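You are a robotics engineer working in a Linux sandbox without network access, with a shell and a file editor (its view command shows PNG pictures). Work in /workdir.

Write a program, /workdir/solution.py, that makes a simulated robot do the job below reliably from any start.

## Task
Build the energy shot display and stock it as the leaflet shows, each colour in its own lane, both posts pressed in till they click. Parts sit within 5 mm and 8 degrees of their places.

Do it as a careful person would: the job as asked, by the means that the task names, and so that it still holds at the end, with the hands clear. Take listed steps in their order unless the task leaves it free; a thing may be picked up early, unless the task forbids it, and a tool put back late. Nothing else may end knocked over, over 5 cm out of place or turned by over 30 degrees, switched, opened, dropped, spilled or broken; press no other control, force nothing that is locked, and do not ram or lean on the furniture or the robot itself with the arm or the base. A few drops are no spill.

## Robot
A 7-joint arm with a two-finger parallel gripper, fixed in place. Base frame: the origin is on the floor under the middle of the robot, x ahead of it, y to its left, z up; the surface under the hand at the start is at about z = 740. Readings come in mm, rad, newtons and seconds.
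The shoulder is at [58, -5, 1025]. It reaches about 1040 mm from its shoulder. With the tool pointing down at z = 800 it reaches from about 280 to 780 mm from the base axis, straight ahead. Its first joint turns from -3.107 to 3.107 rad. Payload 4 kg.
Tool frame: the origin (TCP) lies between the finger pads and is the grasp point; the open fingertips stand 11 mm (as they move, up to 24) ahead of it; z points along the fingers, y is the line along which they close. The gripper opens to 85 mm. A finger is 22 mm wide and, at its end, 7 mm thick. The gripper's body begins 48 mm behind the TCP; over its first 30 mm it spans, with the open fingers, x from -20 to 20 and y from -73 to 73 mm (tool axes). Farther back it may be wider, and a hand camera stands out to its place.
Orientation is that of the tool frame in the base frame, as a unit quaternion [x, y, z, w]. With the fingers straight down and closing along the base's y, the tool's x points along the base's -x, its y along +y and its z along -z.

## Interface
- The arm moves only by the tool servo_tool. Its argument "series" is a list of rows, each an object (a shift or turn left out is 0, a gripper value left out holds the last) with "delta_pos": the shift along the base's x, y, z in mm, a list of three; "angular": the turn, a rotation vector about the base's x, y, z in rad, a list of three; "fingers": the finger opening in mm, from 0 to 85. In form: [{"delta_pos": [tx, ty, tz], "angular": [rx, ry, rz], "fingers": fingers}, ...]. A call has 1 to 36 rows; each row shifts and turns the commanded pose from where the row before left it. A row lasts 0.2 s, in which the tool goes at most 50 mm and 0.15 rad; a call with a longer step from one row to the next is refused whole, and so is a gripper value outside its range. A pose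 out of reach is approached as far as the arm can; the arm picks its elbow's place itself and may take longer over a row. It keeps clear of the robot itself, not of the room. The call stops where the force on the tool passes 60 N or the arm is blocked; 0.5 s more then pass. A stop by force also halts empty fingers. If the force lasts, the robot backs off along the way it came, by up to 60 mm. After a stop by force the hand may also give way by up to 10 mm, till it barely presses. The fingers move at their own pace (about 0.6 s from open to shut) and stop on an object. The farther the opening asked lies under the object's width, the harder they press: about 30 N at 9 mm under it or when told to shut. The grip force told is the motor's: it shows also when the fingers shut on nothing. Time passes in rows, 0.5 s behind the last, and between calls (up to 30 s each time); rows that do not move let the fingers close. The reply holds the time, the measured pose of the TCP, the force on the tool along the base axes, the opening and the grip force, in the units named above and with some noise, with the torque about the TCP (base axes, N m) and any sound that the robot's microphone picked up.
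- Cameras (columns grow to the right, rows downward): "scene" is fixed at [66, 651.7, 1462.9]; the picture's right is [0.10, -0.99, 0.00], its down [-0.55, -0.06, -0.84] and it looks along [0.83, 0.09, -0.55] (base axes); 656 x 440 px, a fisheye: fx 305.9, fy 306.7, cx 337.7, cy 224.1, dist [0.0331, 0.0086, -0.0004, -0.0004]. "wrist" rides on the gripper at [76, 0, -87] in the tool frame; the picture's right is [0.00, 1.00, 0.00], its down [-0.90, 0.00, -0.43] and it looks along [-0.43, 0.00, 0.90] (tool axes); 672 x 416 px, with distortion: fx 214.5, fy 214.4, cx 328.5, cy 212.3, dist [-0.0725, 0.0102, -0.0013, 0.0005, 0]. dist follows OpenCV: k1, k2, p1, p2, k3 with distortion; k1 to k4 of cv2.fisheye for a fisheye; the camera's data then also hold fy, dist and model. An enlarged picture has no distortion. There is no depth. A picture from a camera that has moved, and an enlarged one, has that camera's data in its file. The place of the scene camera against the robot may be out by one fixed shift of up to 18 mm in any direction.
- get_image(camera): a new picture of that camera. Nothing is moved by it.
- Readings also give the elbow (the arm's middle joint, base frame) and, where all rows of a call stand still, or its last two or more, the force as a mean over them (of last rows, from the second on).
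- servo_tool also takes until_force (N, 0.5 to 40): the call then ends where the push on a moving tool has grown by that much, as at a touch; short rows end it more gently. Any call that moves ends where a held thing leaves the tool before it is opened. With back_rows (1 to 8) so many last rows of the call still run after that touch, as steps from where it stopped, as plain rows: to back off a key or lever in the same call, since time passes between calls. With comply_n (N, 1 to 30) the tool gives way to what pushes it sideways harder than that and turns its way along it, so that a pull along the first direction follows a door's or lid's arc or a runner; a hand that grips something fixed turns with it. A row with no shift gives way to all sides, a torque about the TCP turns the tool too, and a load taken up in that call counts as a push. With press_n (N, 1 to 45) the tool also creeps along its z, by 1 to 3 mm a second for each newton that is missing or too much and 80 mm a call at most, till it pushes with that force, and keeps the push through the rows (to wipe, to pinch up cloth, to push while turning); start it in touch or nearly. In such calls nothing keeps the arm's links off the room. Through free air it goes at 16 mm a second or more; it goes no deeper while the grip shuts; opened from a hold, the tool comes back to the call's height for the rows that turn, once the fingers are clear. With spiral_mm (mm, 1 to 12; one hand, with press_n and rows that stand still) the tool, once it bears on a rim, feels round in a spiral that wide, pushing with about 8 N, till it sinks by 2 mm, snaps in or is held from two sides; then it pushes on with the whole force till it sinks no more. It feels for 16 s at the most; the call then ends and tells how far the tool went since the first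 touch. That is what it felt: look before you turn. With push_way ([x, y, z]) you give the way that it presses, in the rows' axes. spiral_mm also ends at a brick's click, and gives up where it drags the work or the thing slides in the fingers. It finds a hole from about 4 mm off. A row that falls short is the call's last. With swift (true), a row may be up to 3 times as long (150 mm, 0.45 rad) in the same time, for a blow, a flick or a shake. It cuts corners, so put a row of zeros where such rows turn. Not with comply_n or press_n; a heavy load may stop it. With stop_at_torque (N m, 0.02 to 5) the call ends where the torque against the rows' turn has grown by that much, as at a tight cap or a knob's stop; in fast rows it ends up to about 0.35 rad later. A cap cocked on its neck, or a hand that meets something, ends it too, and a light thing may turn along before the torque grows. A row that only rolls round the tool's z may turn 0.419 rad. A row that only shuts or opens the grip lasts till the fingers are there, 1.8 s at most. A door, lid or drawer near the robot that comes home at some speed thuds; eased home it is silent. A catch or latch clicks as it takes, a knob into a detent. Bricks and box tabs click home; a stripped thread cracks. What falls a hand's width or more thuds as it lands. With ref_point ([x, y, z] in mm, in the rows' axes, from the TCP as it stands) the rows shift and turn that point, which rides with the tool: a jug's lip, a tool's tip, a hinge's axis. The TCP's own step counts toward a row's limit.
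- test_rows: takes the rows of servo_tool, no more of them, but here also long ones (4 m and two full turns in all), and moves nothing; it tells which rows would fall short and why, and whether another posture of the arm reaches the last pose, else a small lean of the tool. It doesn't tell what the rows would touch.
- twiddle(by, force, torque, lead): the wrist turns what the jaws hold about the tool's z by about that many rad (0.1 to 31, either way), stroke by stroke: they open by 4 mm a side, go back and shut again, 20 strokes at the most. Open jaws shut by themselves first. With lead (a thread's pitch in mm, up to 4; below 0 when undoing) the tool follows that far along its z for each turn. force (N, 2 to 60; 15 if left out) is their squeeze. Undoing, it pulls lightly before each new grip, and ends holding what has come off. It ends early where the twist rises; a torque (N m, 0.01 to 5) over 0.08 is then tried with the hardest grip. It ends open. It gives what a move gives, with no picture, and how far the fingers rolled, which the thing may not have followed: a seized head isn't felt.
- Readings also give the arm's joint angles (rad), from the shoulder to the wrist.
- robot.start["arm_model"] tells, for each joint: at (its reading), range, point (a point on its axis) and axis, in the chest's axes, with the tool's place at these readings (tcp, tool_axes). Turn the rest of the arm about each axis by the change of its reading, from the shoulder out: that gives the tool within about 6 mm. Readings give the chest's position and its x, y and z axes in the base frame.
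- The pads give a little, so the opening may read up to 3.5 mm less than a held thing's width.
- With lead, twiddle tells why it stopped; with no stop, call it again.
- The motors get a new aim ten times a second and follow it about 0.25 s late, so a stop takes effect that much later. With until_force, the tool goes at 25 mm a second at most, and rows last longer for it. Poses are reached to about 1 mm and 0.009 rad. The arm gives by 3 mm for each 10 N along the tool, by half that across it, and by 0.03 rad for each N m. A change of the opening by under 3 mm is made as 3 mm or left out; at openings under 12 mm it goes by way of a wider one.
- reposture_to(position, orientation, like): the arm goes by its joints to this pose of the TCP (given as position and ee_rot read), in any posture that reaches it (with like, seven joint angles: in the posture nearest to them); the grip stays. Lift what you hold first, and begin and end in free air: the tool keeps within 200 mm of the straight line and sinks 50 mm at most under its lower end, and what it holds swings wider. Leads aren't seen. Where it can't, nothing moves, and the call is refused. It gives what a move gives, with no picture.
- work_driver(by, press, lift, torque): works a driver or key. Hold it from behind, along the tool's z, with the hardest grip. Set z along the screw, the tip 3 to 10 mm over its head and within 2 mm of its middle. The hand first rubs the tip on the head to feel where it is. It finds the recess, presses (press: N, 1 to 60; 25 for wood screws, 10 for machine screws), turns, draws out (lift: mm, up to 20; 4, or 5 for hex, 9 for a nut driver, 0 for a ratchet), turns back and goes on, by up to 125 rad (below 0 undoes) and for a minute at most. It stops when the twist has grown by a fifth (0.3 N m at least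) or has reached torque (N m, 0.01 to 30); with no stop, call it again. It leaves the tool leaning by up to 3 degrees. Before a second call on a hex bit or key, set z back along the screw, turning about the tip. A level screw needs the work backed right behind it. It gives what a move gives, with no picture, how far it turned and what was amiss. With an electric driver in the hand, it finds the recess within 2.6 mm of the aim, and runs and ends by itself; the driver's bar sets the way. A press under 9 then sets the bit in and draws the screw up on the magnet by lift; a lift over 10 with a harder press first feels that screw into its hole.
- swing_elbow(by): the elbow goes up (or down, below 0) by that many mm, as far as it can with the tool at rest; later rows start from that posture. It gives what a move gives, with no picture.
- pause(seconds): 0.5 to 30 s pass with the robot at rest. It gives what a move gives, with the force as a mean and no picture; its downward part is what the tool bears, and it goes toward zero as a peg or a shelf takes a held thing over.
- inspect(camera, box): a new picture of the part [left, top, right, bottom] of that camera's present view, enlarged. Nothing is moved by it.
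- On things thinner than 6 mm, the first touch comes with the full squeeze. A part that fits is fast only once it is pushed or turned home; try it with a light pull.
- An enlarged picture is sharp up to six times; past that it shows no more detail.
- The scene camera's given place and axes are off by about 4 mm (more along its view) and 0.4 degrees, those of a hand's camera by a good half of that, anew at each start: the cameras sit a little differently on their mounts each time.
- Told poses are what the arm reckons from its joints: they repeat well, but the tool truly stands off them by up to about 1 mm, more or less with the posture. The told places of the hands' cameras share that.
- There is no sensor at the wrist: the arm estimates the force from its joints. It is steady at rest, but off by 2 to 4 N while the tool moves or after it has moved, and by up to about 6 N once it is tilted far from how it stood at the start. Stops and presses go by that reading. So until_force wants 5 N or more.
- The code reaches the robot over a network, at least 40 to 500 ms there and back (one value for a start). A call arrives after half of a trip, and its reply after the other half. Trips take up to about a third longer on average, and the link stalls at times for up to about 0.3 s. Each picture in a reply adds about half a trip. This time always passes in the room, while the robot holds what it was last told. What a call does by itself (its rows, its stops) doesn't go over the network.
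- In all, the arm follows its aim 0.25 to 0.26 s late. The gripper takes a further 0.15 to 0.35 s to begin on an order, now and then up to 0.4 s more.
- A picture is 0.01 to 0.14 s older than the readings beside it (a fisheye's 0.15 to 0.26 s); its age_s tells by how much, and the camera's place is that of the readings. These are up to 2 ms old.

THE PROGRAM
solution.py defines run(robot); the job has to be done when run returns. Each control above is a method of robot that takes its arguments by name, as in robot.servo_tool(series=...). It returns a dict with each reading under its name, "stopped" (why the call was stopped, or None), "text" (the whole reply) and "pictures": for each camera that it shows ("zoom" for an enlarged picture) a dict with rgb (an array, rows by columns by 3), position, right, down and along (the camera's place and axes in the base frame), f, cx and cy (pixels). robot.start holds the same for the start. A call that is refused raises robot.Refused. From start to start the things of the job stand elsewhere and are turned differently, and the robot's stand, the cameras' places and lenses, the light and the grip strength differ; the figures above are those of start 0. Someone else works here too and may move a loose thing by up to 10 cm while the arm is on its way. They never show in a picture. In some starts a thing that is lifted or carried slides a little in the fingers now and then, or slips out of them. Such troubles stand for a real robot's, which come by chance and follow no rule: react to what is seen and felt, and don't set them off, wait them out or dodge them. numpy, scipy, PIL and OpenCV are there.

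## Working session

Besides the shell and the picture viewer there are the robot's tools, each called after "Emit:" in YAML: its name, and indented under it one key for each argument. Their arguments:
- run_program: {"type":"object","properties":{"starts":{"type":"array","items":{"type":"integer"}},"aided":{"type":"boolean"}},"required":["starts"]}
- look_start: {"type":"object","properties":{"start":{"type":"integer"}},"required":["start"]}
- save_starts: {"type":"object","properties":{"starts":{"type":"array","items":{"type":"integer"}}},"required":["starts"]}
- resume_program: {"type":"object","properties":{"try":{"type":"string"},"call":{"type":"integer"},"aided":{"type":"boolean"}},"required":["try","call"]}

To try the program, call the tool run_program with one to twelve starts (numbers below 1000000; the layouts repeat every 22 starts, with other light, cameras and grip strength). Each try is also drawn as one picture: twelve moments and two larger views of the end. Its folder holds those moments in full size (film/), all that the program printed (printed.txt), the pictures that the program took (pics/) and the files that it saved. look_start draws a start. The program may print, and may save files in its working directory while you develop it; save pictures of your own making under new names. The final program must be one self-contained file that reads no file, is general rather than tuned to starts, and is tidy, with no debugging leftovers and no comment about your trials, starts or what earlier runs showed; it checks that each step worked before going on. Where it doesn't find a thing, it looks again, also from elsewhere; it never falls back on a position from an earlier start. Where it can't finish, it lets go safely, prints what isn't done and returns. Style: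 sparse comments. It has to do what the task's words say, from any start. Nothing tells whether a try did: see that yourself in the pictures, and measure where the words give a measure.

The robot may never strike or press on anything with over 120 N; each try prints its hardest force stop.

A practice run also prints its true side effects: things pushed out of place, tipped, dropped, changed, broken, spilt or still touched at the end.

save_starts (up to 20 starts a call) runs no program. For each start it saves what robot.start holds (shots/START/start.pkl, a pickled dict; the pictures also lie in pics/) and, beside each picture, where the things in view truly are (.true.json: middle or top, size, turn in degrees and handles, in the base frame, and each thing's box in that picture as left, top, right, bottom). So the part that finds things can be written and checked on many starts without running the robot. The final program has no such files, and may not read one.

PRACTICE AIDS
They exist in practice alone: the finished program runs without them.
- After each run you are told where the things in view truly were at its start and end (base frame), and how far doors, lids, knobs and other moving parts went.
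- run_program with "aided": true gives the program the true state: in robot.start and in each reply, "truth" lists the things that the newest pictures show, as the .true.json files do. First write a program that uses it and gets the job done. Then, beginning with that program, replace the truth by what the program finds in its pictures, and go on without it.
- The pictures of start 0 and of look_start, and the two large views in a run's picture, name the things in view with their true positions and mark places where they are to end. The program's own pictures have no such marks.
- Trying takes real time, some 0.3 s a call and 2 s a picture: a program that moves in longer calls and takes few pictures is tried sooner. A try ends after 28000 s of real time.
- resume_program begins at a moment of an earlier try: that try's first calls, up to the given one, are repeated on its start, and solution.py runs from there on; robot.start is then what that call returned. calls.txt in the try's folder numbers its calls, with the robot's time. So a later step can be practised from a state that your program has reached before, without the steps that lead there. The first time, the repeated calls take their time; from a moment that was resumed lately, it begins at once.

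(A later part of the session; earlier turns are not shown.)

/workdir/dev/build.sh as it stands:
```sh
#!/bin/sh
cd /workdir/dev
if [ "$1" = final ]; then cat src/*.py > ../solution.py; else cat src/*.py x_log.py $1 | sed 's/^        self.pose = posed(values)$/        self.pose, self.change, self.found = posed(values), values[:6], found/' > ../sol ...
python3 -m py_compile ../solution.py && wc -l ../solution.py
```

```bash
cd /workdir/dev && sed -n 1,520p src/f_job.py
```

```text
# ---------------------------------------------------------------- seating a part

NUDGES = np.vstack([np.zeros((2, 3)), ring(1.2, count=4), ring(2.2, count=8)[1::2], ring(2.6, count=2)])


class Seating:
    """Brings the part in the hand home to a pose in the foot. The seat is the level frame under it there."""

    def __init__(self, bench, goal):
        self.bench, self.arm, self.foot, self.part = bench, bench.arm, bench.foot, bench.arm.load
        self.depth = PIN_LENGTH if self.part.kind == "header" else FOOT_TOP - SEAT_FLOOR
        home = Thing(self.part.kind, self.part.colour, inv(self.foot.pose) @ goal)
        self.seat = flat(*home.middle[:2], home.corners[:, 2].min(), heading(home.pose[:, 1]) - np.pi / 2)
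        self.rest = inv(self.seat) @ home.pose

    @property
    def mouth(self):
        return raised(self.foot.pose @ self.seat, self.depth)

    @property
    def offset(self):
        return inv(self.mouth) @ self.part.pose @ inv(self.rest)

    @property
    def height(self):
        return self.offset[2, 3]

    @property
    def clicked(self):
        return self.part.kind == "post" and any(word in self.arm.sounds for word in ("snap", "click"))

    def tool(self, height, offset=np.eye(4)):
        return raised(self.mouth, height) @ offset @ self.rest @ inv(self.part.local)

    def approach(self, again):
        """Where the part hides most of the foot, the picture serves only as a check."""
        high = max(self.bench.table + 115 - self.mouth[2, 3], 45)
        self.bench.go(leaned_into_reach(self.tool(high)))
        view = self.arm.look()
        if Fit([view], self.part, self.bench.things, (1, 1, 1, 0.01, 0.01, 0), (3, 2, 1)).support < 0.35:
            self.bench.find_in_hand(view)
        fit = Fit([view], self.foot, self.bench.things, on_table(3, 0.02), (4, 2, 1))
        if fit.count > 250 and fit.support > 0.5:
            self.foot.pose = fit.pose
        elif again or fit.support < 0.6:
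            self.bench.review(self.foot)
            self.bench.go(leaned_into_reach(self.tool(high)))
        self.arm.move(self.tool(high), speed=10, rest=0)
        self.arm.move(self.tool(25), speed=5, until_force=12)

    def aim(self, doubt):
        """Sees the seat and the part in one picture, so that the camera's errors cancel."""
        view = self.arm.look(np.vstack([self.part.corners, apply(self.mouth, ring(40))]))
        if self.part.kind != "header":
            self.bench.confirm([view], self.foot, on_table(1, 0.004), (2, 1, 0.6), self.mouth)
        across = self.arm.pose[:3, 1]
        pivot = flat(*self.arm.pose[:3, 3], heading(across) + np.pi / 2)
        return self.bench.confirm([view], self.part, (doubt, 0.3, 0, 0, 0.015, 0), (2 * doubt, 1.5, 0.6), pivot, 0.35)

    def touch(self):
        """Sets the part down beside its seat, which levels it in the fingers and tells how far it hangs."""
        beside = flat(11, 0) if self.part.kind == "header" else flat(0, 6)
        self.arm.move(self.tool(self.height, beside), speed=5, rest=0)
        force = 15 if self.part.kind in LONG else 7
        if not self.arm.follow(straight(self.arm.aim, self.tool(-16, beside)), speed=2, until_force=force):
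            raise Trouble("there is nothing to be felt beside its seat")
        sunk = max(-self.height, 0)
        self.part.pose = self.mouth @ flat(*self.offset[:2, 3], 0, heading(self.offset[:, 0])) @ self.rest
        self.arm.move(self.tool(8 + 2 * sunk, beside), speed=5, rest=0)
        self.arm.move(self.tool(14 + 2 * sunk), speed=5)

    def way_in(self, nudge):
        """A long plate goes in with one corner first, which then slides to the slot's end."""
        stages = [self.tool(10, nudge), self.tool(-self.depth - 8, nudge)]
        if self.part.kind in ("panel", "divider"):
            half = np.abs(self.rest[0, :3]) @ self.part.shape.size / 2

            def tipped(side, height, shift):
                tilt = turned_about(flat(side * shift, 0), (side * half, 0, 0), (0, side * 4 / half, 0))
                return self.tool(height, nudge @ tilt)

            first = max((-1, 1), key=lambda side: reach_left(tipped(side, 0, 0)))
            stages[:1] = [tipped(first, *stage) for stage in ((8, -2.5), (-3, -2.5), (-5, 1.5), (-10, 1.2))]
            stages.insert(-1, self.tool(-12, nudge))
        return [self.tool(self.height - 1, nudge)] + [p for a, b in zip(stages, stages[1:]) for p in straight(a, b)]

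    def lower(self, nudge):
        """Whether the part went all the way down; a mere brush on the way is pushed past."""
        path = self.way_in(nudge)
        for _ in range(4):
            before = self.arm.pose[2, 3]
            stopped = self.arm.follow([pose for pose in path if pose[2, 3] < before - 0.5], speed=2, until_force=8)
            if abs(self.height + self.depth) < 3 or self.clicked:
                return True
            if not stopped or before - self.arm.pose[2, 3] < 0.7 or self.height > 2:
                break
        return False

    def press(self):
        for force in (16, 26, 36, 45, 45, 45):
            if not self.clicked:
                self.arm.servo([{}] * 6, press_n=force, push_way=[0, 0, -1])
        return self.clicked

    def run(self):
        kind = self.part.kind
        for attempt, nudge in enumerate(NUDGES * (1.6 if kind == "header" else 1)):
            self.approach(again=attempt > 0)
            self.arm.sounds = ""
            if attempt or kind in LONG:
                self.touch()
            if not self.aim(2.5 if attempt or kind in LONG else 1) and attempt > 1:
                raise Trouble("it has shifted in the fingers")
            if self.lower(frame(nudge)) and (kind != "post" or self.press()):
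                self.arm.unload(self.foot)
                self.part.local = self.seat @ self.rest
                return
            self.arm.move(raised(self.arm.aim, self.depth + 8), speed=6, rest=0)
        raise Trouble("it doesn't go in")


# ---------------------------------------------------------------- the job

# Where the foot and the rack can be pulled by: the web between two wells, and a divider. Tool, width, opening.
HANDLES = {"foot": (upright_tool((40, DIVIDER_ROW, FOOT_TOP + 5), np.pi / 2), 51.5, 68),
           "rack": (upright_tool((25, 10.2, 55), np.pi / 2), 5, 24)}

Step = namedtuple("Step", "kind colour seat")


class Job:
    def __init__(self, robot):
        self.arm = Arm(robot)
        self.bench = Bench(self.arm)
        self.steps, self.grip = None, None

    def leaflet_steps(self):
        lanes = self.bench.lanes.items()
        return ([Step("panel", "yellow", PANEL_SEAT)]
                + [Step("divider", "white", seat) for seat in DIVIDER_SEATS]
                + [Step("bottle", colour, flat(x, y, SEAT_FLOOR)) for y in WELL_ROWS for colour, x in lanes]
                + [Step("tag", colour, flat(x, TAG_ROW, SEAT_FLOOR)) for colour, x in lanes]
                + [Step("post", "grey", flat(x, POST_ROW, SEAT_FLOOR)) for x in POST_HOLES]
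                + [Step("header", "red", flat(0, POST_ROW, SEAT_FLOOR + SHAPES["post"].size[2] - PIN_LENGTH))])

    def parts_for(self, step):
        parts = [t for t in self.bench.things if (t.kind, t.colour) == step[:2] and t.holder is not self.bench.foot]
        return sorted(parts, key=lambda part: radius_of(part.middle))

    def plans_for(self, part, step, ways=()):
        return route(self.bench, part, part.pose, twins(part.kind, self.bench.foot.pose @ step.seat), ways)

    def close_on(self, tool, width):
        """Goes in gently; the fingertips may come to rest a little short, on what the part lies on."""
        arm = self.arm
        if arm.follow(arm.way_to(tool), speed=5, until_force=10):
            arm.move(raised(arm.aim, 1), speed=2)
        if norm(arm.pose[:3, 3] - tool[:3, 3]) > 6 or norm(turn_between(arm.pose, tool)) > 0.05:
            raise Trouble("the fingers don't get round it")
        arm.grip(max(width - 10, 0))
        if not (arm.gripping and -4.5 < arm.gap - width < 2.5):
            raise Trouble("the fingers didn't get it")

    def pull_needed(self, holder):
        """The least shift of the foot or the rack that brings the long parts and their seats into reach."""
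        bench, home = self.bench, holder.pose

        def lacking(shift):
            holder.pose = frame(shift + 4 * unit((holder.middle - SHOULDER) * (1, 1, 0))) @ home
            count = sum(not self.plans_for(self.parts_for(step)[-1], step) for step in self.steps if step.kind in LONG)
            holder.pose = home
            return count

        riders = [t for t in bench.things if holder in (t, t.holder)]
        shifts = [apply(flat(0, 0, 0, bearing(holder.middle) + angle), (-length, 0, 0))
                  for length, angle in product((22, 42, 80, 140) if lacking(0) else (), (0, -0.6, 0.6))]
        return min([np.zeros(3)] + [s for s in shifts if bench.clearance(holder.skin + s + 5 * UP, riders) > 4],
                   key=lacking)

    def pull(self, holder, shift):
        arm, (handle, width, opening) = self.arm, HANDLES[holder.kind]
        handle = min(twins(holder.kind, handle), key=lambda tool: reach_cost(holder.pose @ tool))
        self.bench.go(leaned_into_reach(raised(holder.pose @ handle, 50)), opening)
        if self.bench.confirm([arm.look()], holder, on_table(4, 0.02)):
            self.close_on(holder.pose @ handle, width)
            arm.move(frame(shift) @ arm.aim, speed=4)
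            holder.pose = frame(shift) @ holder.pose

    def bring_into_reach(self, holder):
        for _ in range(4):
            shift = self.pull_needed(holder)
            if not shift.any():
                return
            goal = holder.middle + shift
            try:
                self.pull(holder, shift)
            except Trouble as trouble:
                print(f"{holder}: {trouble}; looking again")
            self.arm.grip(HANDLES[holder.kind][2])
            self.bench.review(holder)
            if norm(holder.middle - goal) < 5:
                return

    def take(self, plan, just_seen):
        arm, bench, part, grip = self.arm, self.bench, plan.part, plan.grip
        part.pose, self.grip, holder = plan.start, grip, part.holder
        bench.go(leaned_into_reach(backed_off(part.pose @ grip.tool, grip.approach)), grip.opening)
        views = [arm.look()]
        held = holder and bench.confirm(views, holder, on_table(4, 0.02))
        if holder is bench.foot:
            slot = flat(*part.middle[:2], bench.table + FOOT_TOP / 2)
            bench.confirm(views, part, (1, 1, 0, 0.08, 0.08, 0.01), (14, 9, 5, 3, 1.5), slot)
        elif not (bench.confirm(views, part, on_table(0.5, 0.01) if held else on_table(4, 0.03)) or held or just_seen):
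            raise Trouble("it isn't where it was")
        arm.move(backed_off(part.pose @ grip.tool, grip.approach - 12))
        self.close_on(part.pose @ grip.tool, grip.width)
        part.hand_to(arm)
        part.local, arm.load = frame((part.local @ grip.tool)[:3, 3] * (1, 0, 1)) @ inv(grip.tool), part
        if holder and holder.kind == "stand":
            self.draw_from(holder)
        else:
            arm.move(raised(arm.aim, 30), speed=6, rest=0)

    def draw_from(self, stand):
        """The light stand wedges on a post if its far end sags, so the post is leaned towards that end."""
        arm, start, base = self.arm, self.arm.aim, self.arm.load.pose[:3, 3]
        for lean in (0.025, 0.05, 0, 0.075):
            leaned = turned_about(start, base, lean * unit(np.cross(UP, stand.middle - base)))
            arm.follow([leaned, raised(leaned, 50)], speed=3, spin=0.02)
            fit = partial(Fit, [arm.look()], stand, self.bench.things, on_table(2, 0.03), (4, 2.5, 1.5))
            stays, hangs = fit(stand.pose), fit(raised(stand.pose, 47))
            if stays.support + 0.08 > hangs.support:
                return
            arm.follow([leaned], speed=3, until_force=8)
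        raise Trouble("the stand clings to it")

    def set_down(self, goal):
        arm, part = self.arm, self.arm.load
        self.bench.go(leaned_into_reach(raised(goal @ inv(part.local), 32)))
        self.bench.find_in_hand(arm.look(part.corners))
        tool = goal @ inv(part.local)
        arm.follow(straight(arm.aim, raised(tool, 12)) + [raised(tool, -10)], speed=2, until_force=6)
        arm.unload(None)
        part.pose = goal

    def put(self, goal):
        if on_foot(self.bench, self.arm.load, goal) and abs(goal[2, 1]) < 0.5:
            Seating(self.bench, goal).run()
        else:
            self.set_down(goal)
        self.arm.grip(self.grip.release)
        self.arm.follow(self.arm.way_to(backed_off(self.arm.aim, 30)), speed=10, rest=0)

    def empty_hand(self):
        """Sets the part in the hand, if there is one, on a free spot of the table."""
        bench, part = self.bench, self.arm.load
        if part:
            goals = resting_places(bench, part, "upright") + resting_places(bench, part, "lying")
            _, goal = cheapest(goals, self.grip, np.inf, partial(putting_cost, bench, part, self.grip, True))
            if goal is None:
                raise Impasse(f"there is no room to put the {part} down")
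            self.put(goal)
        elif self.arm.squeeze > 2:
            self.arm.grip(min(self.arm.gap + 16, 85))

    def drag_out(self, part):
        arm, gap = self.arm, 26 if part.kind == "bottle" else 12
        tool, shift = way_out(self.bench, part, gap)
        self.bench.go(backed_off(tool, 25), gap)
        if arm.follow(straight(arm.aim, backed_off(tool, -20)), speed=2, until_force=6):
            arm.follow(straight(arm.aim, frame(shift) @ arm.aim), speed=5, press_n=7)

    def next_moves(self, parts, step, misses):
        """Plans that seat one of the parts, maybe by way of the table; each missed grip brings another approach."""
        rising = [("upright",)] + [("on end",), ("on end", "upright"), ("on end", "on end")] * (step.kind not in ROUND)
        laid = [("lying", *ways) for ways in rising[step.kind in LONG:]]
        choices = [()] + (rising + laid, laid + rising, [])[misses % 3]
        return handiest(self.plans_for(part, step, ways) for ways, part in product(choices, parts))

    def fill(self, step):
        parts, misses, in_doubt = self.parts_for(step), 0, False
        for _ in range(30):
            try:
                if in_doubt:
                    self.empty_hand()
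                    self.bench.review(parts[0])
                plans = self.next_moves(parts, step, misses)
                misses = misses + 1 if len(plans) > 1 else 0
                if not plans:
                    in_doubt = True
                    self.drag_out(parts[0])
                    continue
                parts = [plans[0].part]
                self.take(plans[0], just_seen=in_doubt)
                misses, in_doubt = 0, False
                self.put(plans[0].goal)
                if len(plans) == 1:
                    return
            except Trouble as trouble:
                print(f"{parts[0]}: {trouble}; looking again")
                in_doubt = True
        raise Impasse("too many attempts failed")

    def work(self):
        self.bench.survey()
        self.steps = self.leaflet_steps()
        for holder in self.bench.things:
            if holder.kind in HANDLES:
                self.bring_into_reach(holder)
        while self.steps:
            if self.steps[0].kind == "header":
                self.bench.review(self.bench.foot)
            self.fill(self.steps[0])
            del self.steps[0]

    def withdraw(self):
        self.empty_hand()
        angle = bearing(self.arm.pose[:3, 3])
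        self.bench.go(upright_tool(around_base(400, angle, self.bench.table + 320), angle), 85)


def run(robot):
    job = Job(robot)
    try:
        job.work()
        print("The display is built and stocked.")
    except Exception as trouble:
        left = ", ".join(f"{step.colour} {step.kind}" for step in job.steps or ()) or "the whole display"
        print(f"Not done: {left} ({trouble})")
    try:
        job.withdraw()
    except (Trouble, Impasse, robot.Refused) as trouble:
        print(f"The hand couldn't withdraw: {trouble}")
```

```bash
cd /workdir/dev && cat src/c_arm.py src/d_bench.py
```

```text
# ---------------------------------------------------------------- the arm

SHOULDER = np.array([60.0, 0.0, 1025.0])
UPPER_ARM, FOREARM, HAND = 421.0, 314.0, 310.0
REACH = 722.0
DOWN = np.diag([1.0, -1.0, -1.0, 1.0])


class Trouble(Exception):
    """Something didn't work, but may when it is tried afresh."""


class Impasse(Exception):
    """There is no way to go on."""


def upright_tool(point, yaw, lean=0.0):
    """Fingers down, the camera towards yaw; a lean above 0 points them that way too."""
    return flat(*point, yaw) @ DOWN @ frame(turn=(0, lean, 0))


def bearing(point):
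    return heading(point[:2] - SHOULDER[:2])


def radius_of(point):
    return norm(point[:2] - SHOULDER[:2])


def around_base(radius, angle, z):
    return np.array([SHOULDER[0] + radius * np.cos(angle), SHOULDER[1] + radius * np.sin(angle), z])


def to_polar(pose):
    """Radius, bearing, height, roll and lean (two values) of the tool, seen from the first joint."""
    point = pose[:3, 3]
    local = flat(0, 0, 0, -bearing(point)) @ pose
    lean = unit(np.cross(-UP, local[:3, 2])) * np.arccos(np.clip(-local[2, 2], -1, 1))
    roll = heading((frame(turn=-lean) @ local)[:, 0])
    return np.array([radius_of(point), bearing(point), point[2], roll, lean[0], lean[1]])


def from_polar(polar):
    radius, angle, z, roll, lean_x, lean_y = polar
    return (flat(*around_base(radius, angle, z), angle) @ frame(turn=(lean_x, lean_y, 0))
            @ flat(0, 0, 0, roll) @ DOWN)


def reach_left(pose):
    """Roughly the mm that the arm has to spare at this pose, with its wrist bent downward."""
    wrist = pose[:3, 3] - HAND * pose[:3, 2] - SHOULDER
    span = norm(wrist)
    bend = np.arccos(np.clip((span ** 2 + FOREARM ** 2 - UPPER_ARM ** 2) / (2 * span * FOREARM), -1, 1))
    pitch = np.arcsin(wrist[2] / span) - bend
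    hand = complex(unit(wrist[:2]) @ pose[:2, 2], pose[2, 2]) * np.exp(-1j * pitch)
    return min(REACH - span, norm(wrist[:2]) - 185, span - 265, 300 * (hand.real + 0.37), -300 * (hand.imag + 0.1))


def leaned_into_reach(pose, spare=-3.0):
    point = pose[:3, 3]
    side = np.array([np.sin(bearing(point)), -np.cos(bearing(point)), 0])
    for lean in sorted(range(-100, 101), key=abs):
        leaned = turned_about(pose, point, side * lean / 100)
        if reach_left(leaned) >= spare:
            return leaned
    return pose


def between(a, b, share):
    return frame((b[:3, 3] - a[:3, 3]) * share) @ turned_about(a, a[:3, 3], turn_between(a, b) * share)


def straight(a, b):
    count = int(max(norm(b[:3, 3] - a[:3, 3]) / 10, norm(turn_between(a, b)) / 0.05)) + 1
    return [between(a, b, share) for share in np.arange(1, count + 1) / count]


def paced(path, speed, spin):
    """One pose for each row along a dense path, easing in and out."""
    costs = [max(norm(b[:3, 3] - a[:3, 3]) / speed, norm(turn_between(a, b)) / spin, 1e-6)
             for a, b in zip(path, path[1:])]
    marks = np.append(0, np.cumsum(costs))
    easing = 3 if speed > 10 and marks[-1] > 0.3 else 1
    count = int(np.ceil(marks[-1])) + easing - 1
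    pace = np.minimum(np.minimum(np.arange(count) + 1, count - np.arange(count)), easing)
    poses = []
    for mark in np.cumsum(pace) / pace.sum() * marks[-1]:
        i = min(np.searchsorted(marks, mark), len(path) - 1)
        poses.append(between(path[i - 1], path[i], (mark - marks[i - 1]) / costs[i - 1]))
    return poses


class Arm:
    def __init__(self, robot):
        self.robot, self.load, self.sounds = robot, None, ""
        self.read(robot.start)
        self.aim = self.pose
        picture = robot.start["pictures"].get("wrist") or robot.get_image(camera="wrist")["pictures"]["wrist"]
        self.lens = Lens(picture)
        self.mount = Mount(inv(self.pose) @ told_pose(picture))

    def read(self, reply):
        self.pose = frame(reply["position"], Rotation.from_quat(reply["ee_rot"]).as_rotvec())
        self.gap, self.squeeze = reply["finger_gap"], reply["finger_force"]
        self.joints, self.elbow = reply["joint angles"], np.array(reply["elbow"])
        self.sounds += reply.get("heard") or ""

    @property
    def wrist(self):
        return apply(self.pose, -HAND * UP)

    @property
    def gripping(self):
        return self.gap > 2 and self.squeeze > 5

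    def servo(self, rows, **options):
        reply = self.robot.servo_tool(series=rows, **options)
        self.read(reply)
        if reply["stopped"] or "press_n" in options:
            self.aim = self.pose
        elif not rows[-1] and norm(reply["force"]) < 4:
            self.aim = between(self.aim, self.pose, 0.4)
        if self.load and (not self.gripping or "left the tool" in (reply["stopped"] or "")):
            self.aim = self.pose
            self.unload(None)
            raise Trouble("it slipped out of the fingers")
        return reply["stopped"]

    def follow(self, path, speed=42.0, spin=0.125, gap=None, rest=2, **options):
        """Runs along the path; gives the reason if it was stopped."""
        poses = [self.aim] + paced([self.aim] + path, speed, spin)
        rows = [{"delta_pos": (b[:3, 3] - a[:3, 3]).tolist(), "angular": turn_between(a, b).tolist()}
                for a, b in zip(poses, poses[1:])] + [{}] * rest
        if gap is not None:
            rows[0]["fingers"] = float(gap)
        self.aim = poses[-1]
        for first in range(0, len(rows), 36):
            stopped = self.servo(rows[first:first + 36], **options)
            if stopped:
                return stopped
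        return None

    def arrive(self, path, **options):
        stopped = self.follow(path, **options)
        for _ in range(2):
            if norm(self.pose[:3, 3] - path[-1][:3, 3]) < 4 and norm(turn_between(self.pose, path[-1])) < 0.04:
                return
            if stopped:
                break
            self.aim = self.pose
            stopped = self.follow(straight(self.pose, path[-1]), speed=10, until_force=15)
        self.aim = self.pose
        raise Trouble("the hand met something" if stopped else "the arm doesn't get there")

    def way_to(self, goal):
        return [leaned_into_reach(pose) for pose in straight(self.aim, goal)]

    def move(self, goal, **options):
        self.arrive(self.way_to(goal), **options)

    def arc(self, goal, height):
        """Poses at that height that lead round the base from above the tool to above the goal."""
        a, b = to_polar(self.aim), to_polar(goal)
        a[2], b[2], a[3] = height, height, self.joints[6] + wrap(a[3] - self.joints[6])
        if abs(a[3] + wrap(b[3] - a[3])) < 3.3:
            b[3] = a[3] + wrap(b[3] - a[3])
        poses = []
        for share in np.linspace(0, 1, 41):
            polar = a + share * (b - a)
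            way = abs(b[1] - a[1]) * polar[0]
            polar[0] = min(polar[0], max(540, a[0] - share * way, b[0] - (1 - share) * way))
            poses.append(from_polar(polar))
        return poses

    def keep_elbow_up(self):
        if abs(np.sin(bearing(self.elbow) - bearing(self.wrist))) * radius_of(self.elbow) > 100:
            self.read(self.robot.swing_elbow(by=300))

    def mend_posture(self):
        """Undoes twists in which the arm would run out of turn."""
        self.keep_elbow_up()
        angle = bearing(self.wrist)
        if abs(self.joints[0] - angle) > 1.3 or np.abs(self.joints[2:5:2]).max() > 1.7:
            goal = upright_tool(around_base(400, angle, 1130), angle)
            self.follow([leaned_into_reach(pose) for pose in self.arc(goal, goal[2, 3])], speed=25)
            self.read(self.robot.reposture_to(position=goal[:3, 3].tolist(), like=[angle, 0.3, 0, 1.4, 0, 1.4, 0],
                                              orientation=Rotation.from_matrix(goal[:3, :3]).as_quat().tolist()))
            self.aim = self.pose

    def grip(self, gap):
        self.servo([{"fingers": float(gap)}, {}, {}])

    def unload(self, holder):
        self.load.hand_to(holder)
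        self.load = None

    def look(self, points=None, zoom=6.0):
        """A wrist picture; with points, enlarged as far as they stay in it."""
        reply = None
        if points is not None:
            camera = self.pose @ self.mount.told @ self.mount.error
            pixels = np.clip(self.lens.project(apply(inv(camera), points)), 0, self.lens.size)
            half = self.lens.size / 2 * max(1 / zoom, *((np.ptp(pixels, axis=0) + 12) / self.lens.size))
            if half[0] < 0.4 * self.lens.size[0]:
                middle = np.clip((pixels.min(axis=0) + pixels.max(axis=0)) / 2, half, self.lens.size - half)
                box = [int(round(v)) for v in (*(middle - half), *(middle + half))]
                reply = self.robot.inspect(camera="wrist", box=box)["pictures"]["zoom"]
        picture = reply or self.robot.get_image(camera="wrist")["pictures"]["wrist"]
        view = View(picture, self.mount, self.gap)
        self.pose, self.aim = view.tool, between(self.aim, view.tool, 0.4)
        return view


# ---------------------------------------------------------------- what stands where

# Seen from the foot's bearing: angle, roll and lean of the views over the table.
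SURVEY = (((0, 0, 0.2), (0.42, 0, 0.25), (0.42, 1.57, 0.25), (-0.42, 0, 0.25), (-0.42, -1.57, 0.35)),
          ((-0.55, -0.7, 0.3), (-0.2, 0.8, 0.35), (0.2, -0.8, 0.35), (0.7, 0.4, 0.3)))


def inside_by(outline, points):
    """How far the points lie within the convex hull of the outline, seen from above."""
    sides = ConvexHull(outline[:, :2]).equations
    return -(points[:, :2] @ sides[:, :2].T + sides[:, 2]).max(axis=1)


class Bench:
    def __init__(self, arm):
        self.arm, self.table = arm, 740.0
        self.foot = Thing("foot", "black", np.eye(4))
        self.things, self.lanes, self.outline = [self.foot], {}, None

    def distance(self, points, but):
        return np.min([thing.distance(points) for thing in self.things if thing is not but], axis=0)

    def clearance(self, points, but=()):
        """The least distance from the points to the things, as far as it matters."""
        room = 40.0
        for thing in self.things:
            near = norm(points - thing.middle, axis=1) < norm(thing.shape.size) / 2 + room
            if thing not in but and near.any():
                room = min(room, thing.distance(points[near]).min())
        return room

    def beyond(self, points):
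        """How far the points stand out over the work and the robot's base, where the room is unknown."""
        return -inside_by(np.vstack([self.outline, SHOULDER + ring(280)]), points).min()

    def skyline(self, margin, but):
        """A function that gives, for points, the top of whatever stands within the margin."""
        def cells(points):
            return tuple(np.int32(np.clip(points[..., i] / 4 + 350.5, 0, 699)) for i in (0, 1))

        tops = np.full((700, 700), self.table)
        for thing in self.things:
            if thing is not but:
                np.maximum.at(tops, cells(thing.skin), thing.skin[:, 2])
        tops = cv2.dilate(tops, cv2.getStructuringElement(cv2.MORPH_ELLIPSE, (margin // 4 * 2 + 7,) * 2))
        tops = cv2.erode(tops, np.ones((5, 5)))
        return lambda points: tops[cells(points)]

    def worth(self, spots, rooms, far=580):
        """How good these spots are for a part: roomy, well on the table and not too far out."""
        too_far = np.maximum(norm((spots - SHOULDER)[:, :2], axis=1) - far, 0)
        return np.minimum(rooms, inside_by(self.outline, spots)) - 0.3 * too_far

    def free_spots(self):
        spots = lattice(self.foot.middle, 480, 20, self.table).reshape(-1, 3)
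        worth = self.worth(spots, self.distance(spots + 10 * UP, self.arm.load).clip(max=110))
        for _ in range(5):
            yield spots[worth.argmax()]
            worth[norm(spots - spots[worth.argmax()], axis=1) < 90] = -np.inf

    def headroom(self, gap):
        """A function that gives how far the tool must rise to be clear, with a load that may swing."""
        load, body = self.arm.load, hand_skin(round(max(self.arm.gap, gap or 0)))[::2]
        for swing in (-0.08, 0.08) if load else ():
            body = np.vstack([body, apply(frame(turn=(0, swing, 0)) @ load.local, load.shape.skin)])
        skyline = self.skyline(18, load)

        def lacking(tool):
            points = apply(leaned_into_reach(tool), body)
            return max((skyline(points) + 26 - points[:, 2]).max(), 0)

        return lacking

    def go(self, goal, gap=None, lowest=0.0):
        """Travels high enough for the hand and its load to clear what stands on the way."""
        arm, lacking = self.arm, self.headroom(gap)
        arm.mend_posture()
        arc = arm.arc(goal, self.table + max(lowest, 60 if arm.load else 150))
        way = np.linspace(0, norm(arc[-1][:3, 3] - arc[0][:3, 3]), len(arc))
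        lifts = np.zeros(len(arc))
        lifts[[0, -1]] = np.array([arm.aim[2, 3], goal[2, 3]]) - arc[0][2, 3]
        for _ in range(2):
            lifts += [lacking(raised(*pair)) for pair in zip(arc, lifts)]
            lifts = np.maximum((lifts - np.abs(way[:, None] - way)).max(axis=1), 0)
        up, down = ([leaned_into_reach(pose) for pose in straight(end, raised(end, arc[0][2, 3] + lift - end[2, 3]))]
                    for end, lift in ((arm.aim, lifts[0]), (goal, lifts[-1])))
        arm.arrive(up, speed=25, rest=0)
        path = [leaned_into_reach(raised(*pair)) for pair in zip(arc, lifts)] + down[::-1] + [goal]
        # The elbow drifts aside as the tool leans sideways, so such a way is gone in legs.
        for leg in np.array_split(path, 1 + int(abs(to_polar(goal)[4] - to_polar(arm.aim)[4]) / 0.22)):
            arm.arrive(list(leg), speed=30 if arm.load else 42, gap=gap)
            arm.keep_elbow_up()

    def view_from(self, point, roll, lean, points=None):
        tool, gap = upright_tool(point, bearing(point) + roll, lean), None if self.arm.load else 85
        self.go(leaned_into_reach(raised(tool, self.headroom(gap)(tool)), spare=8), gap, lowest=210)
        return self.arm.look(points)

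    def views_round(self, middle, offset, points=None):
        middle = around_base(np.clip(radius_of(middle), 330, 680), bearing(middle), self.table)
        while self.outline is not None and self.beyond(middle[None]) > -65:
            middle += 5 * unit((self.outline.mean(axis=0) - middle) * (1, 1, 0))
        for roll in (-2.0, 0, 2.0) if self.arm.joints[6] < 0 else (2.0, 0, -2.0):
            yield self.view_from(apply(flat(*middle, bearing(middle) + roll), (offset, 0, 210)), roll, 0.1, points)

    def spot_foot(self, view, half):
        fits = [Fit([view], self.foot, [], on_table(8, 0.06, 10), (6, 3, 1.5), guess)
                for rough in find([view], self.foot, self.table, view.tool[:3, 3], half, [], least=0.2)
                for guess in either_way(self.foot, rough.pose)]
        fits = [fit for fit in fits if fit.support > 0.5]
        if fits:
            self.foot.pose = max(fits, key=lambda fit: fit.support).pose
        return bool(fits)

    def find_foot(self):
        view = self.arm.look()
        for angle in (0.6, 0, 1.2, -0.5, 0.3):
            if self.spot_foot(view, 500):
                middle = self.foot.middle
                view = self.view_from(around_base(min(radius_of(middle), 520), bearing(middle), 1040), 0, 0.2)
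                if self.spot_foot(view, 200) and self.calibrate() > 0.8:
                    self.table = self.foot.pose[2, 3]
                    return
            view = self.view_from(around_base(480, angle, 1100), 0, 0.2)
        raise Impasse("the display's foot isn't to be seen")

    def calibrate(self):
        arm, foot_views, pad_views = self.arm, [], []
        for view in self.views_round(self.foot.middle, -45, self.foot.pose[:3, 3] + ring(120)):
            foot_views.append(view)
            pad_views.append(arm.look(apply(arm.pose, SHAPES["pads"].corners * 1.1)))
            pad_views[-1].free[:] = 1
        agreement = calibrate(arm.mount, self.foot, foot_views, pad_views)
        arm.mount.cast = colour_cast(foot_views, self.foot)
        return agreement

    def survey(self):
        self.find_foot()
        middle, views = self.foot.middle, []
        for stations in SURVEY:
            for angle, roll, lean in stations:
                point = around_base(min(radius_of(middle), 520) - 10, bearing(middle) + angle, self.table + 335)
                views.append(self.view_from(point, roll, lean))
            try:
                return self.take_stock(views)
            except Trouble:
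                if stations is SURVEY[-1]:
                    raise

    def add(self, views, kind, colour, count=1, contents=()):
        thing = Thing(kind, colour, np.eye(4))
        parts = [Thing(*content, thing) for content in contents]
        fits = find(views, thing, self.table, self.foot.middle, 640, self.things + parts, count)
        if len(fits) < count:
            raise Trouble(f"not every {thing} is to be seen")
        thing.pose = fits[0].pose
        self.things += [thing] + parts + [Thing(kind, colour, fit.pose) for fit in fits[1:]]

    def read_leaflet(self, views):
        leaflet, fits = Thing("leaflet", "white", np.eye(4)), []
        bars = matches(views, Thing("bar", "red", np.eye(4)), self.table + PLAN_BAR[2, 3],
                       self.foot.middle, 640, self.things, room=45)
        for (_, bar), turn in product(islice(bars, 4), (0, np.pi)):
            guess = bar @ flat(0, 0, 0, turn) @ inv(PLAN_BAR) @ LEAFLET_REST
            fits.append(Fit(views, leaflet, self.things, (6, 6, 4, 0.02, 0.03, 0.05), (14, 9, 5, 3),
                            guess, guess @ frame(PLAN_RIM.mean(axis=0))))
        fits = [fit for fit in fits if fit.support > 0.6]
        if not fits:
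            raise Trouble("the leaflet isn't to be seen")
        leaflet.pose = max(fits, key=lambda fit: fit.support).pose
        self.things.append(leaflet)
        shown = {colour: sum(sample(view.likeness(colour) * view.free, view.project(apply(leaflet.pose, PLAN_LANES)))
                             for view in views).mean(axis=1) for colour in FLAVOURS}
        order = max(permutations(FLAVOURS), key=lambda order: sum(shown[c][i] for i, c in enumerate(order)))
        self.lanes = dict(zip(order, LANES))

    def take_stock(self, views):
        self.things = [self.foot]
        self.add(views, "rack", "wood", contents=RACK_PARTS)
        self.add(views, "header", "red")
        self.read_leaflet(views)
        for colour in FLAVOURS:
            self.add(views, "bottle", colour, len(WELL_ROWS))
        self.add(views, "stand", "wood", contents=STAND_PARTS)
        corners = np.vstack([thing.corners for thing in self.things])
        self.outline = corners[ConvexHull(corners[:, :2]).vertices]

    def confirm(self, views, thing, leeway, spans=(6, 3, 1.5), pivot=None, least=0.45):
        """Whether the thing is about where it should be; if so, its pose is brought up to date."""
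        fit = Fit(views, thing, self.things, leeway, spans, pivot=pivot)
        if fit.support > least:
            thing.pose = fit.pose
        return fit.support > least

    def find_in_hand(self, view):
        """Brings the load's pose up to date, if it has slid or swung between the pads."""
        tool, part = self.arm.pose, self.arm.load
        guesses = [raised(tool, -slide) @ frame(turn=(0, swing, 0)) @ part.local
                   for slide, swing in product((0, 10), (0, -0.1, 0.1, -0.2, 0.2))]
        fits = [Fit([view], part, self.things, (2, 0.3, 3, 0.004, 0.05, 0), (8, 4, 2, 1), guess, tool)
                for guess in guesses]
        best = max(fits, key=lambda fit: (fit.support + 0.25 * (fit is fits[0])) * min(fit.count, fits[0].count))
        if best.support > 0.5:
            part.pose = best.pose

    def sightings(self, views, thing, middle):
        """Poses in which the thing shows: standing on the table, or lying anyhow and looked at more closely."""
        if thing.kind in (*HOLDERS, "bottle", "header"):
            for fit in find(views, thing, self.table, middle, 160, self.things):
                if thing.kind == "header":
                    fit = any_way_up(views, thing, self.things, fit.pose, on_table(2, 0.02), (2,))
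                if fit.support > 0.55:
                    yield fit.pose
        if thing.kind not in HOLDERS:
            for fit in find_fallen(views, thing, middle, 150, self.things, self.skyline(0, thing))[:2]:
                seen = Thing(thing.kind, thing.colour, fit.pose)
                if fit.score > (0.38 if inside_by(self.outline, seen.middle[None]) > 10 else 0.55):
                    closer = list(self.views_round(seen.middle, -10, 1.3 * seen.corners - 0.3 * seen.middle))
                    check = any_way_up(closer, thing, self.things, fit.pose, fit.leeway, (9, 6, 3, 1.5))
                    seen.pose = check.pose
                    sunk = seen.corners[:, 2].min() < self.table - 5 or self.distance(seen.middle[None], thing) < -2
                    if not sunk and check.support > max(0.95 - fit.score, 0.35):
                        yield check.pose

    def find_again(self, views, thing, middle):
        if self.confirm(views, thing, on_table(4, 0.03), least=0.62):
            return True
        pose = next(self.sightings(views, thing, middle), None)
        if pose is not None:
            thing.holder, thing.pose = None, pose
        return pose is not None

    def review(self, thing):
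        """Finds the thing and its neighbours again: round where it was, then farther afield."""
        last = thing.middle
        spots = lattice(last, 660, 220, self.table).reshape(-1, 3)
        for spot in sorted(spots[inside_by(self.outline, spots) > -100], key=lambda spot: norm(spot - last)):
            views = list(self.views_round(spot, 20))
            for other in self.things:
                loose = other.holder is None and other is not thing and other.kind != "leaflet"
                if loose and other.distance(spot[None]) < 110:
                    self.find_again(views, other, other.middle)
            if self.find_again(views, thing, spot):
                return
        raise Impasse(f"the {thing} isn't to be found")
```

```bash
cd /workdir/dev && cat src/e_plan.py
```

```text
# ---------------------------------------------------------------- choosing grips

# From the part's top. Along the part, height, yaw, width, opening to take it, opening to let go, cost.
TOP_GRIPS = {
    "panel": [(x, 72, 0, 5, 24, 16, cost) for x, cost in ((28, 0), (0, 0.4), (-28, 0.6), (55, 1.2), (-55, 1.5))],
    "divider": [(x, 50, 0, 5, 24, 16, cost) for x, cost in ((0, 0), (25, 0.3), (-25, 0.6))],
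    "header": [(x, 38, 0, 22, 42, 36, cost) for x, cost in ((35, 0), (0, 1), (-35, 2))],
    "tag": [(0, 45, np.pi / 2, 56, 72, 63, 0)],
    "bottle": [(0, 66, 0, 34, 50, 41, 0), (0, 75, 0, 34, 50, 41, 0.5), (0, 101, 0, 26, 40, 33, 2)],
    "post": [(0, 106, 0, 16, 36, 30, 0), (0, 128, 0, 16, 36, 30, 1.5)],
}
# From the side of a part that lies. Places (along, reach past the middle, height), yaw, width, opening.
SIDE_GRIPS = {
    "panel": ([(0, 2, 41), (35, 2, 41), (-35, 2, 41)], 0, 82, 85),
    "divider": ([(0, 2, 28), (30, 2, 28), (-30, 2, 28)], 0, 56, 66),
    "header": ([(0, 9, 25), (40, 9, 25), (-40, 9, 25)], 0, 50, 64),
    "tag": ([(0, 2, 27)], np.pi / 2, 56, 66),
    "bottle": ([(0, 14, 45), (0, 14, 25), (0, 8, 45)], np.pi / 2, 34, 48),
    "post": ([(0, 7, 75), (0, 7, 105), (0, 7, 45)], np.pi / 2, 16, 30),
}
LEANS = np.arange(-8, 9) / 10
RESTS = {"upright": [(0, 0, 0)], "on end": [(0, np.pi / 2, 0), (0, -np.pi / 2, 0)], "lying": [(-np.pi / 2, 0, 0)]}
TRIES = {"upright": 3, "on end": 40, "lying": 40}

Grip = namedtuple("Grip", "tool width opening release approach cost")
Plan = namedtuple("Plan", "cost part grip start goal")


@lru_cache(maxsize=None)
def grips_of(kind, any_side):
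    shape, grips = SHAPES[kind], []
    for (x, z, yaw, *gaps, cost), lean in product(TOP_GRIPS[kind], LEANS):
        grips.append(Grip(upright_tool((x, 0, z), yaw, lean), *gaps, shape.size[2] - z + 45, cost + 3 * abs(lean)))
    if any_side:
        overturned = turned_about(np.eye(4), shape.middle, (0, np.pi, 0))
        grips += [grip._replace(tool=overturned @ grip.tool) for grip in grips if grip.width == shape.size[1]]
    # A tag may also be pinched by its faces, at any edge or corner.
    for eighth, lean in product(range(8), LEANS[::2]) if any_side and kind == "tag" else ():
        pinch = frame(shape.middle, (0, eighth * np.pi / 4, 0)) @ upright_tool((0, 0, 17 + eighth % 2 * 11), 0, lean)
        grips.append(Grip(backed_off(pinch, 14), 5, 14, 14, 50, 5))
    places, yaw, width, opening = SIDE_GRIPS[kind]
    for place, turn, lean in product(places, (0, np.pi), LEANS) if any_side else ():
        tips = upright_tool((0, 0, 5 + 6 * abs(np.sin(lean))), yaw + turn, lean)
        tool = frame(place, (np.pi / 2, 0, 0)) @ backed_off(tips, fingertip(width) - 5)
        grips.append(Grip(tool, width, opening, opening, 55, 3 if place == places[0] else 5))
    grips = [grip for grip in grips if min(box.distance(apply(inv(grip.tool), shape.skin)).min()
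                                           for box in hand_boxes(grip.opening)) > 1]
    return sorted(grips, key=lambda grip: grip.cost)


def twins(kind, pose):
    """The poses in which the part looks just the same."""
    count = 24 if kind in ROUND else 2
    return [pose @ flat(0, 0, 0, 2 * np.pi * i / count) for i in range(count)]


def resting_places(bench, part, way):
    """Poses on free spots of the table. The panel lies on the foot, and stands on end only in a slot."""
    rests = [frame(turn=turn) @ frame(-part.shape.middle) for turn in RESTS[way]]
    spots = [apply(bench.foot.pose, FOOT_TOP * UP)] if (part.kind, way) == ("panel", "lying") else bench.free_spots()
    spots = [flat(*spot, yaw) for spot in spots for yaw in np.arange(12) * np.pi / 6]
    if (part.kind, way) == ("panel", "on end"):
        spots = [spot for seat in (PANEL_SEAT, *DIVIDER_SEATS) for spot in twins("panel", bench.foot.pose @ seat)]
    return [spot @ raised(rest, -apply(rest, part.shape.corners)[:, 2].min()) for spot in spots for rest in rests]


def on_foot(bench, part, pose):
    return apply(pose, part.shape.corners)[:, 2].min() > bench.table + SEAT_FLOOR / 2


def reach_cost(tool):
    spare = min(reach_left(tool), reach_left(raised(tool, 35)))
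    roll, tilt = abs(to_polar(tool)[3]) / np.pi, np.arccos(np.clip(-tool[2, 2], -1, 1))
    if spare < 0 or tilt > 1.1:
        return np.inf
    return max(25 - spare, 0) / 15 + 0.3 * roll + roll ** 6 + 12 * max(tilt - 0.8, 0)


def room_cost(bench, part, tool, gaps, least=1.5):
    hand = apply(tool, hand_skin(*gaps))
    rooms, beyond = (bench.clearance(hand, but=[part]), hand[:, 2].min() - bench.table), bench.beyond(hand)
    if min(rooms) < least or beyond > 110:
        return np.inf
    return np.interp(rooms, (-2, 1.5, 5, 9, 25), (14, 2.6, 1, 0.27, 0)).sum() + max(beyond - 60, 0) ** 2 / 800


def sight_cost(bench, part, goal, tool):
    """How much of the part's lower end is hidden just before it goes in."""
    above = raised(goal, 30)
    eye = (raised(tool, 30) @ bench.arm.mount.told)[:3, 3]
    outline = apply(above, part.shape.edges(apply(inv(above), eye))[0])
    low = outline[outline[:, 2] < outline[:, 2].min() + 20]
    return 2 * np.any([t.hides(eye, low, 2) for t in bench.things if t is not part], axis=0).mean()


def standing_cost(bench, part, goal):
    skin = apply(raised(goal, 40 * on_foot(bench, part, goal)), part.shape.skin)
    room = min(bench.clearance(skin, but=[part]), inside_by(bench.outline, skin).min() + 8)
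    return np.inf if room < 8 else max(18 - room, 0) / 4


def putting_cost(bench, part, grip, to_table, goal, tool):
    return (room_cost(bench, part, tool, (grip.width, grip.release))
            + (standing_cost(bench, part, goal) if to_table else sight_cost(bench, part, goal, tool)))


def cheapest(poses, grip, limit, further_cost):
    best = (limit, None)
    poses = [pose for pose in poses if (pose @ grip.tool)[2, 2] < -0.4]
    for cost, pose in sorted(((reach_cost(pose @ grip.tool), pose) for pose in poses), key=lambda pair: pair[0]):
        if cost < best[0]:
            best = min(best, (cost + further_cost(pose, pose @ grip.tool), pose), key=lambda pair: pair[0])
    return best


def planner(bench, part, pose, to_table=False):
    """A function that finds the grip to take the part from this pose to one of some goals, if there is one."""
    @lru_cache(maxsize=None)
    def taking(index):
        gaps = grips[index].width, grips[index].opening
        return cheapest(twins(part.kind, pose), grips[index], np.inf,
                        lambda _, tool: room_cost(bench, part, tool, gaps, -2 if to_table else 1.5))

    def best_plan(goals):
        best = Plan(np.inf, part, None, None, None)
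        for index, grip in enumerate(grips):
            if grip.cost < best.cost and grip.cost + taking(index)[0] < best.cost:
                cost, start = taking(index)
                putting, goal = cheapest(goals, grip, best.cost - grip.cost - cost,
                                         partial(putting_cost, bench, part, grip, to_table))
                if goal is not None:
                    best = Plan(grip.cost + cost + putting, part, grip, start, goal)
        return best

    grips = grips_of(part.kind, to_table)
    return best_plan


def handiest(routes):
    """The first list of plans without an awkward one in it, or else the least awkward."""
    best, least = [], np.inf
    for plans in filter(None, routes):
        awkward = max(plan.cost for plan in plans) + len(plans)
        if awkward < least:
            best, least = plans, awkward
        if least < 11:
            break
    return best


def route(bench, part, pose, seats, ways):
    """Plans that take the part to a seat, resting it on the table in each of the ways first; none if that fails."""
    best_plan = planner(bench, part, pose, to_table=bool(ways))
    if not ways:
        return [plan for plan in [best_plan(seats)] if plan.grip]
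    plans = sorted((best_plan([place]) for place in resting_places(bench, part, ways[0])), key=lambda plan: plan.cost)
    routes = ([plan] + route(bench, part, plan.goal, seats, ways[1:]) for plan in plans[:TRIES[ways[0]]] if plan.grip)
    return min(islice((plans for plans in routes if len(plans) > 1), 6), default=[],
               key=lambda plans: sum(plan.cost for plan in plans))


def drags_for(bench, part):
    """Straight shifts that are open to a hemmed-in part; first those after which the hand fits round it."""
    skin = np.maximum(part.skin, (-np.inf, -np.inf, bench.table + 10))
    shifts = np.array([ring(length, count=72) for length in range(15, 280, 15)])
    rooms = np.array([[bench.clearance(skin + shift, [part]) for shift in row] for row in shifts])
    open_way = np.minimum.accumulate(rooms) > -8
    shifts, rooms = shifts[open_way], rooms[open_way]
    places, _, width, opening = SIDE_GRIPS[part.kind]
    along = heading(part.pose[:, 0 if width == part.shape.size[2] else 2])
    hands = [apply(upright_tool(apply(part.pose, (x, 0, z)), along + turn), hand_skin(opening)[::4] - 15 * UP)
             for (x, _, z), turn in zip(places, (0, np.pi, 0))]
    hand_rooms = np.array([max(bench.clearance(hand + shift, [part]) for hand in hands) for shift in shifts])
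    worth = bench.worth(part.middle + shifts, 35, far=660) + 5 * hand_rooms.clip(-5, 8) + 0.4 * rooms
    return shifts[np.argsort(norm(shifts, axis=1) / 20 - worth)]


def way_out(bench, part, gap):
    """The tool's pose that pins a hemmed-in part under the fingertips, and the shift that drags it into the open."""
    def cost(tool):
        return reach_cost(tool) + room_cost(bench, part, tool, (gap,))

    places, across = SIDE_GRIPS[part.kind][:2]
    yaws = across + np.arange(0, 8, 4 if part.kind in ROUND else 1) * np.pi / 4
    pins = [frame((x, -part.shape.size[1] / 2, z), (np.pi / 2, 0, 0)) @ upright_tool((0, 0, 0), yaw, lean)
            for (x, _, z), yaw, lean in product(places, yaws, LEANS[2::3])]
    tools = [backed_off(pose @ pin, fingertip(gap)) for pose, pin in product(twins(part.kind, part.pose), pins)]
    tools = sorted((tool for tool in tools if tool[2, 2] < -0.8), key=lambda tool: cost(tool) + 20 * tool[2, 2])
    for shift, tool in product(drags_for(bench, part)[:100], [tool for tool in tools[:20] if cost(tool) < np.inf]):
        if all(cost(frame(share * shift) @ tool) < np.inf for share in np.linspace(1, 0, 8)):
            return tool, shift
    raise Trouble("no grip gets at it")
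```

```bash
cd /workdir/dev && ./build.sh final && cat src/*.py > /tmp/f.py; python3 t_lint.py; grep -n "pickle\|open(\|truth" ../solution.py; sed -n 1,60p ../solution.py
```

```text
1768 ../solution.py
unused names ['__init__', '__str__', '_']
unused attrs []
undefined []
"""Builds and stocks the energy shot display in the leaflet's order.

Every part is found with the wrist camera by fitting its known outline to picture edges.
Lengths are in mm, angles in rad, poses are 4x4 matrices. A part's own frame has its
origin in the middle of its underside, x along its length and z up.
"""
from collections import namedtuple
from functools import lru_cache, partial
from itertools import islice, permutations, product

import cv2
import numpy as np
from numpy.linalg import inv, norm
from scipy import ndimage
from scipy.spatial import ConvexHull
from scipy.spatial.transform import Rotation

UP = np.array([0.0, 0.0, 1.0])


# ---------------------------------------------------------------- geometry

def frame(shift=(0, 0, 0), turn=(0, 0, 0)):
    pose = np.eye(4)
    pose[:3, :3] = Rotation.from_rotvec(np.array(turn, float)).as_matrix()
    pose[:3, 3] = shift
    return pose


def flat(x, y, z=0.0, yaw=0.0):
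    return frame((x, y, z), (0, 0, yaw))


def raised(pose, height):
    return flat(0, 0, height) @ pose


def backed_off(tool, distance):
    return tool @ flat(0, 0, -distance)


def turned_about(pose, point, turn):
    return frame(point, turn) @ frame(-np.asarray(point, float)) @ pose


def apply(pose, points):
    return np.asarray(points, float) @ pose[:3, :3].T + pose[:3, 3]


def turn_between(a, b):
    return Rotation.from_matrix(b[:3, :3] @ a[:3, :3].T).as_rotvec()


def heading(vector):
    return np.arctan2(vector[1], vector[0])


def wrap(angle):
    return (angle + np.pi) % (2 * np.pi) - np.pi
```

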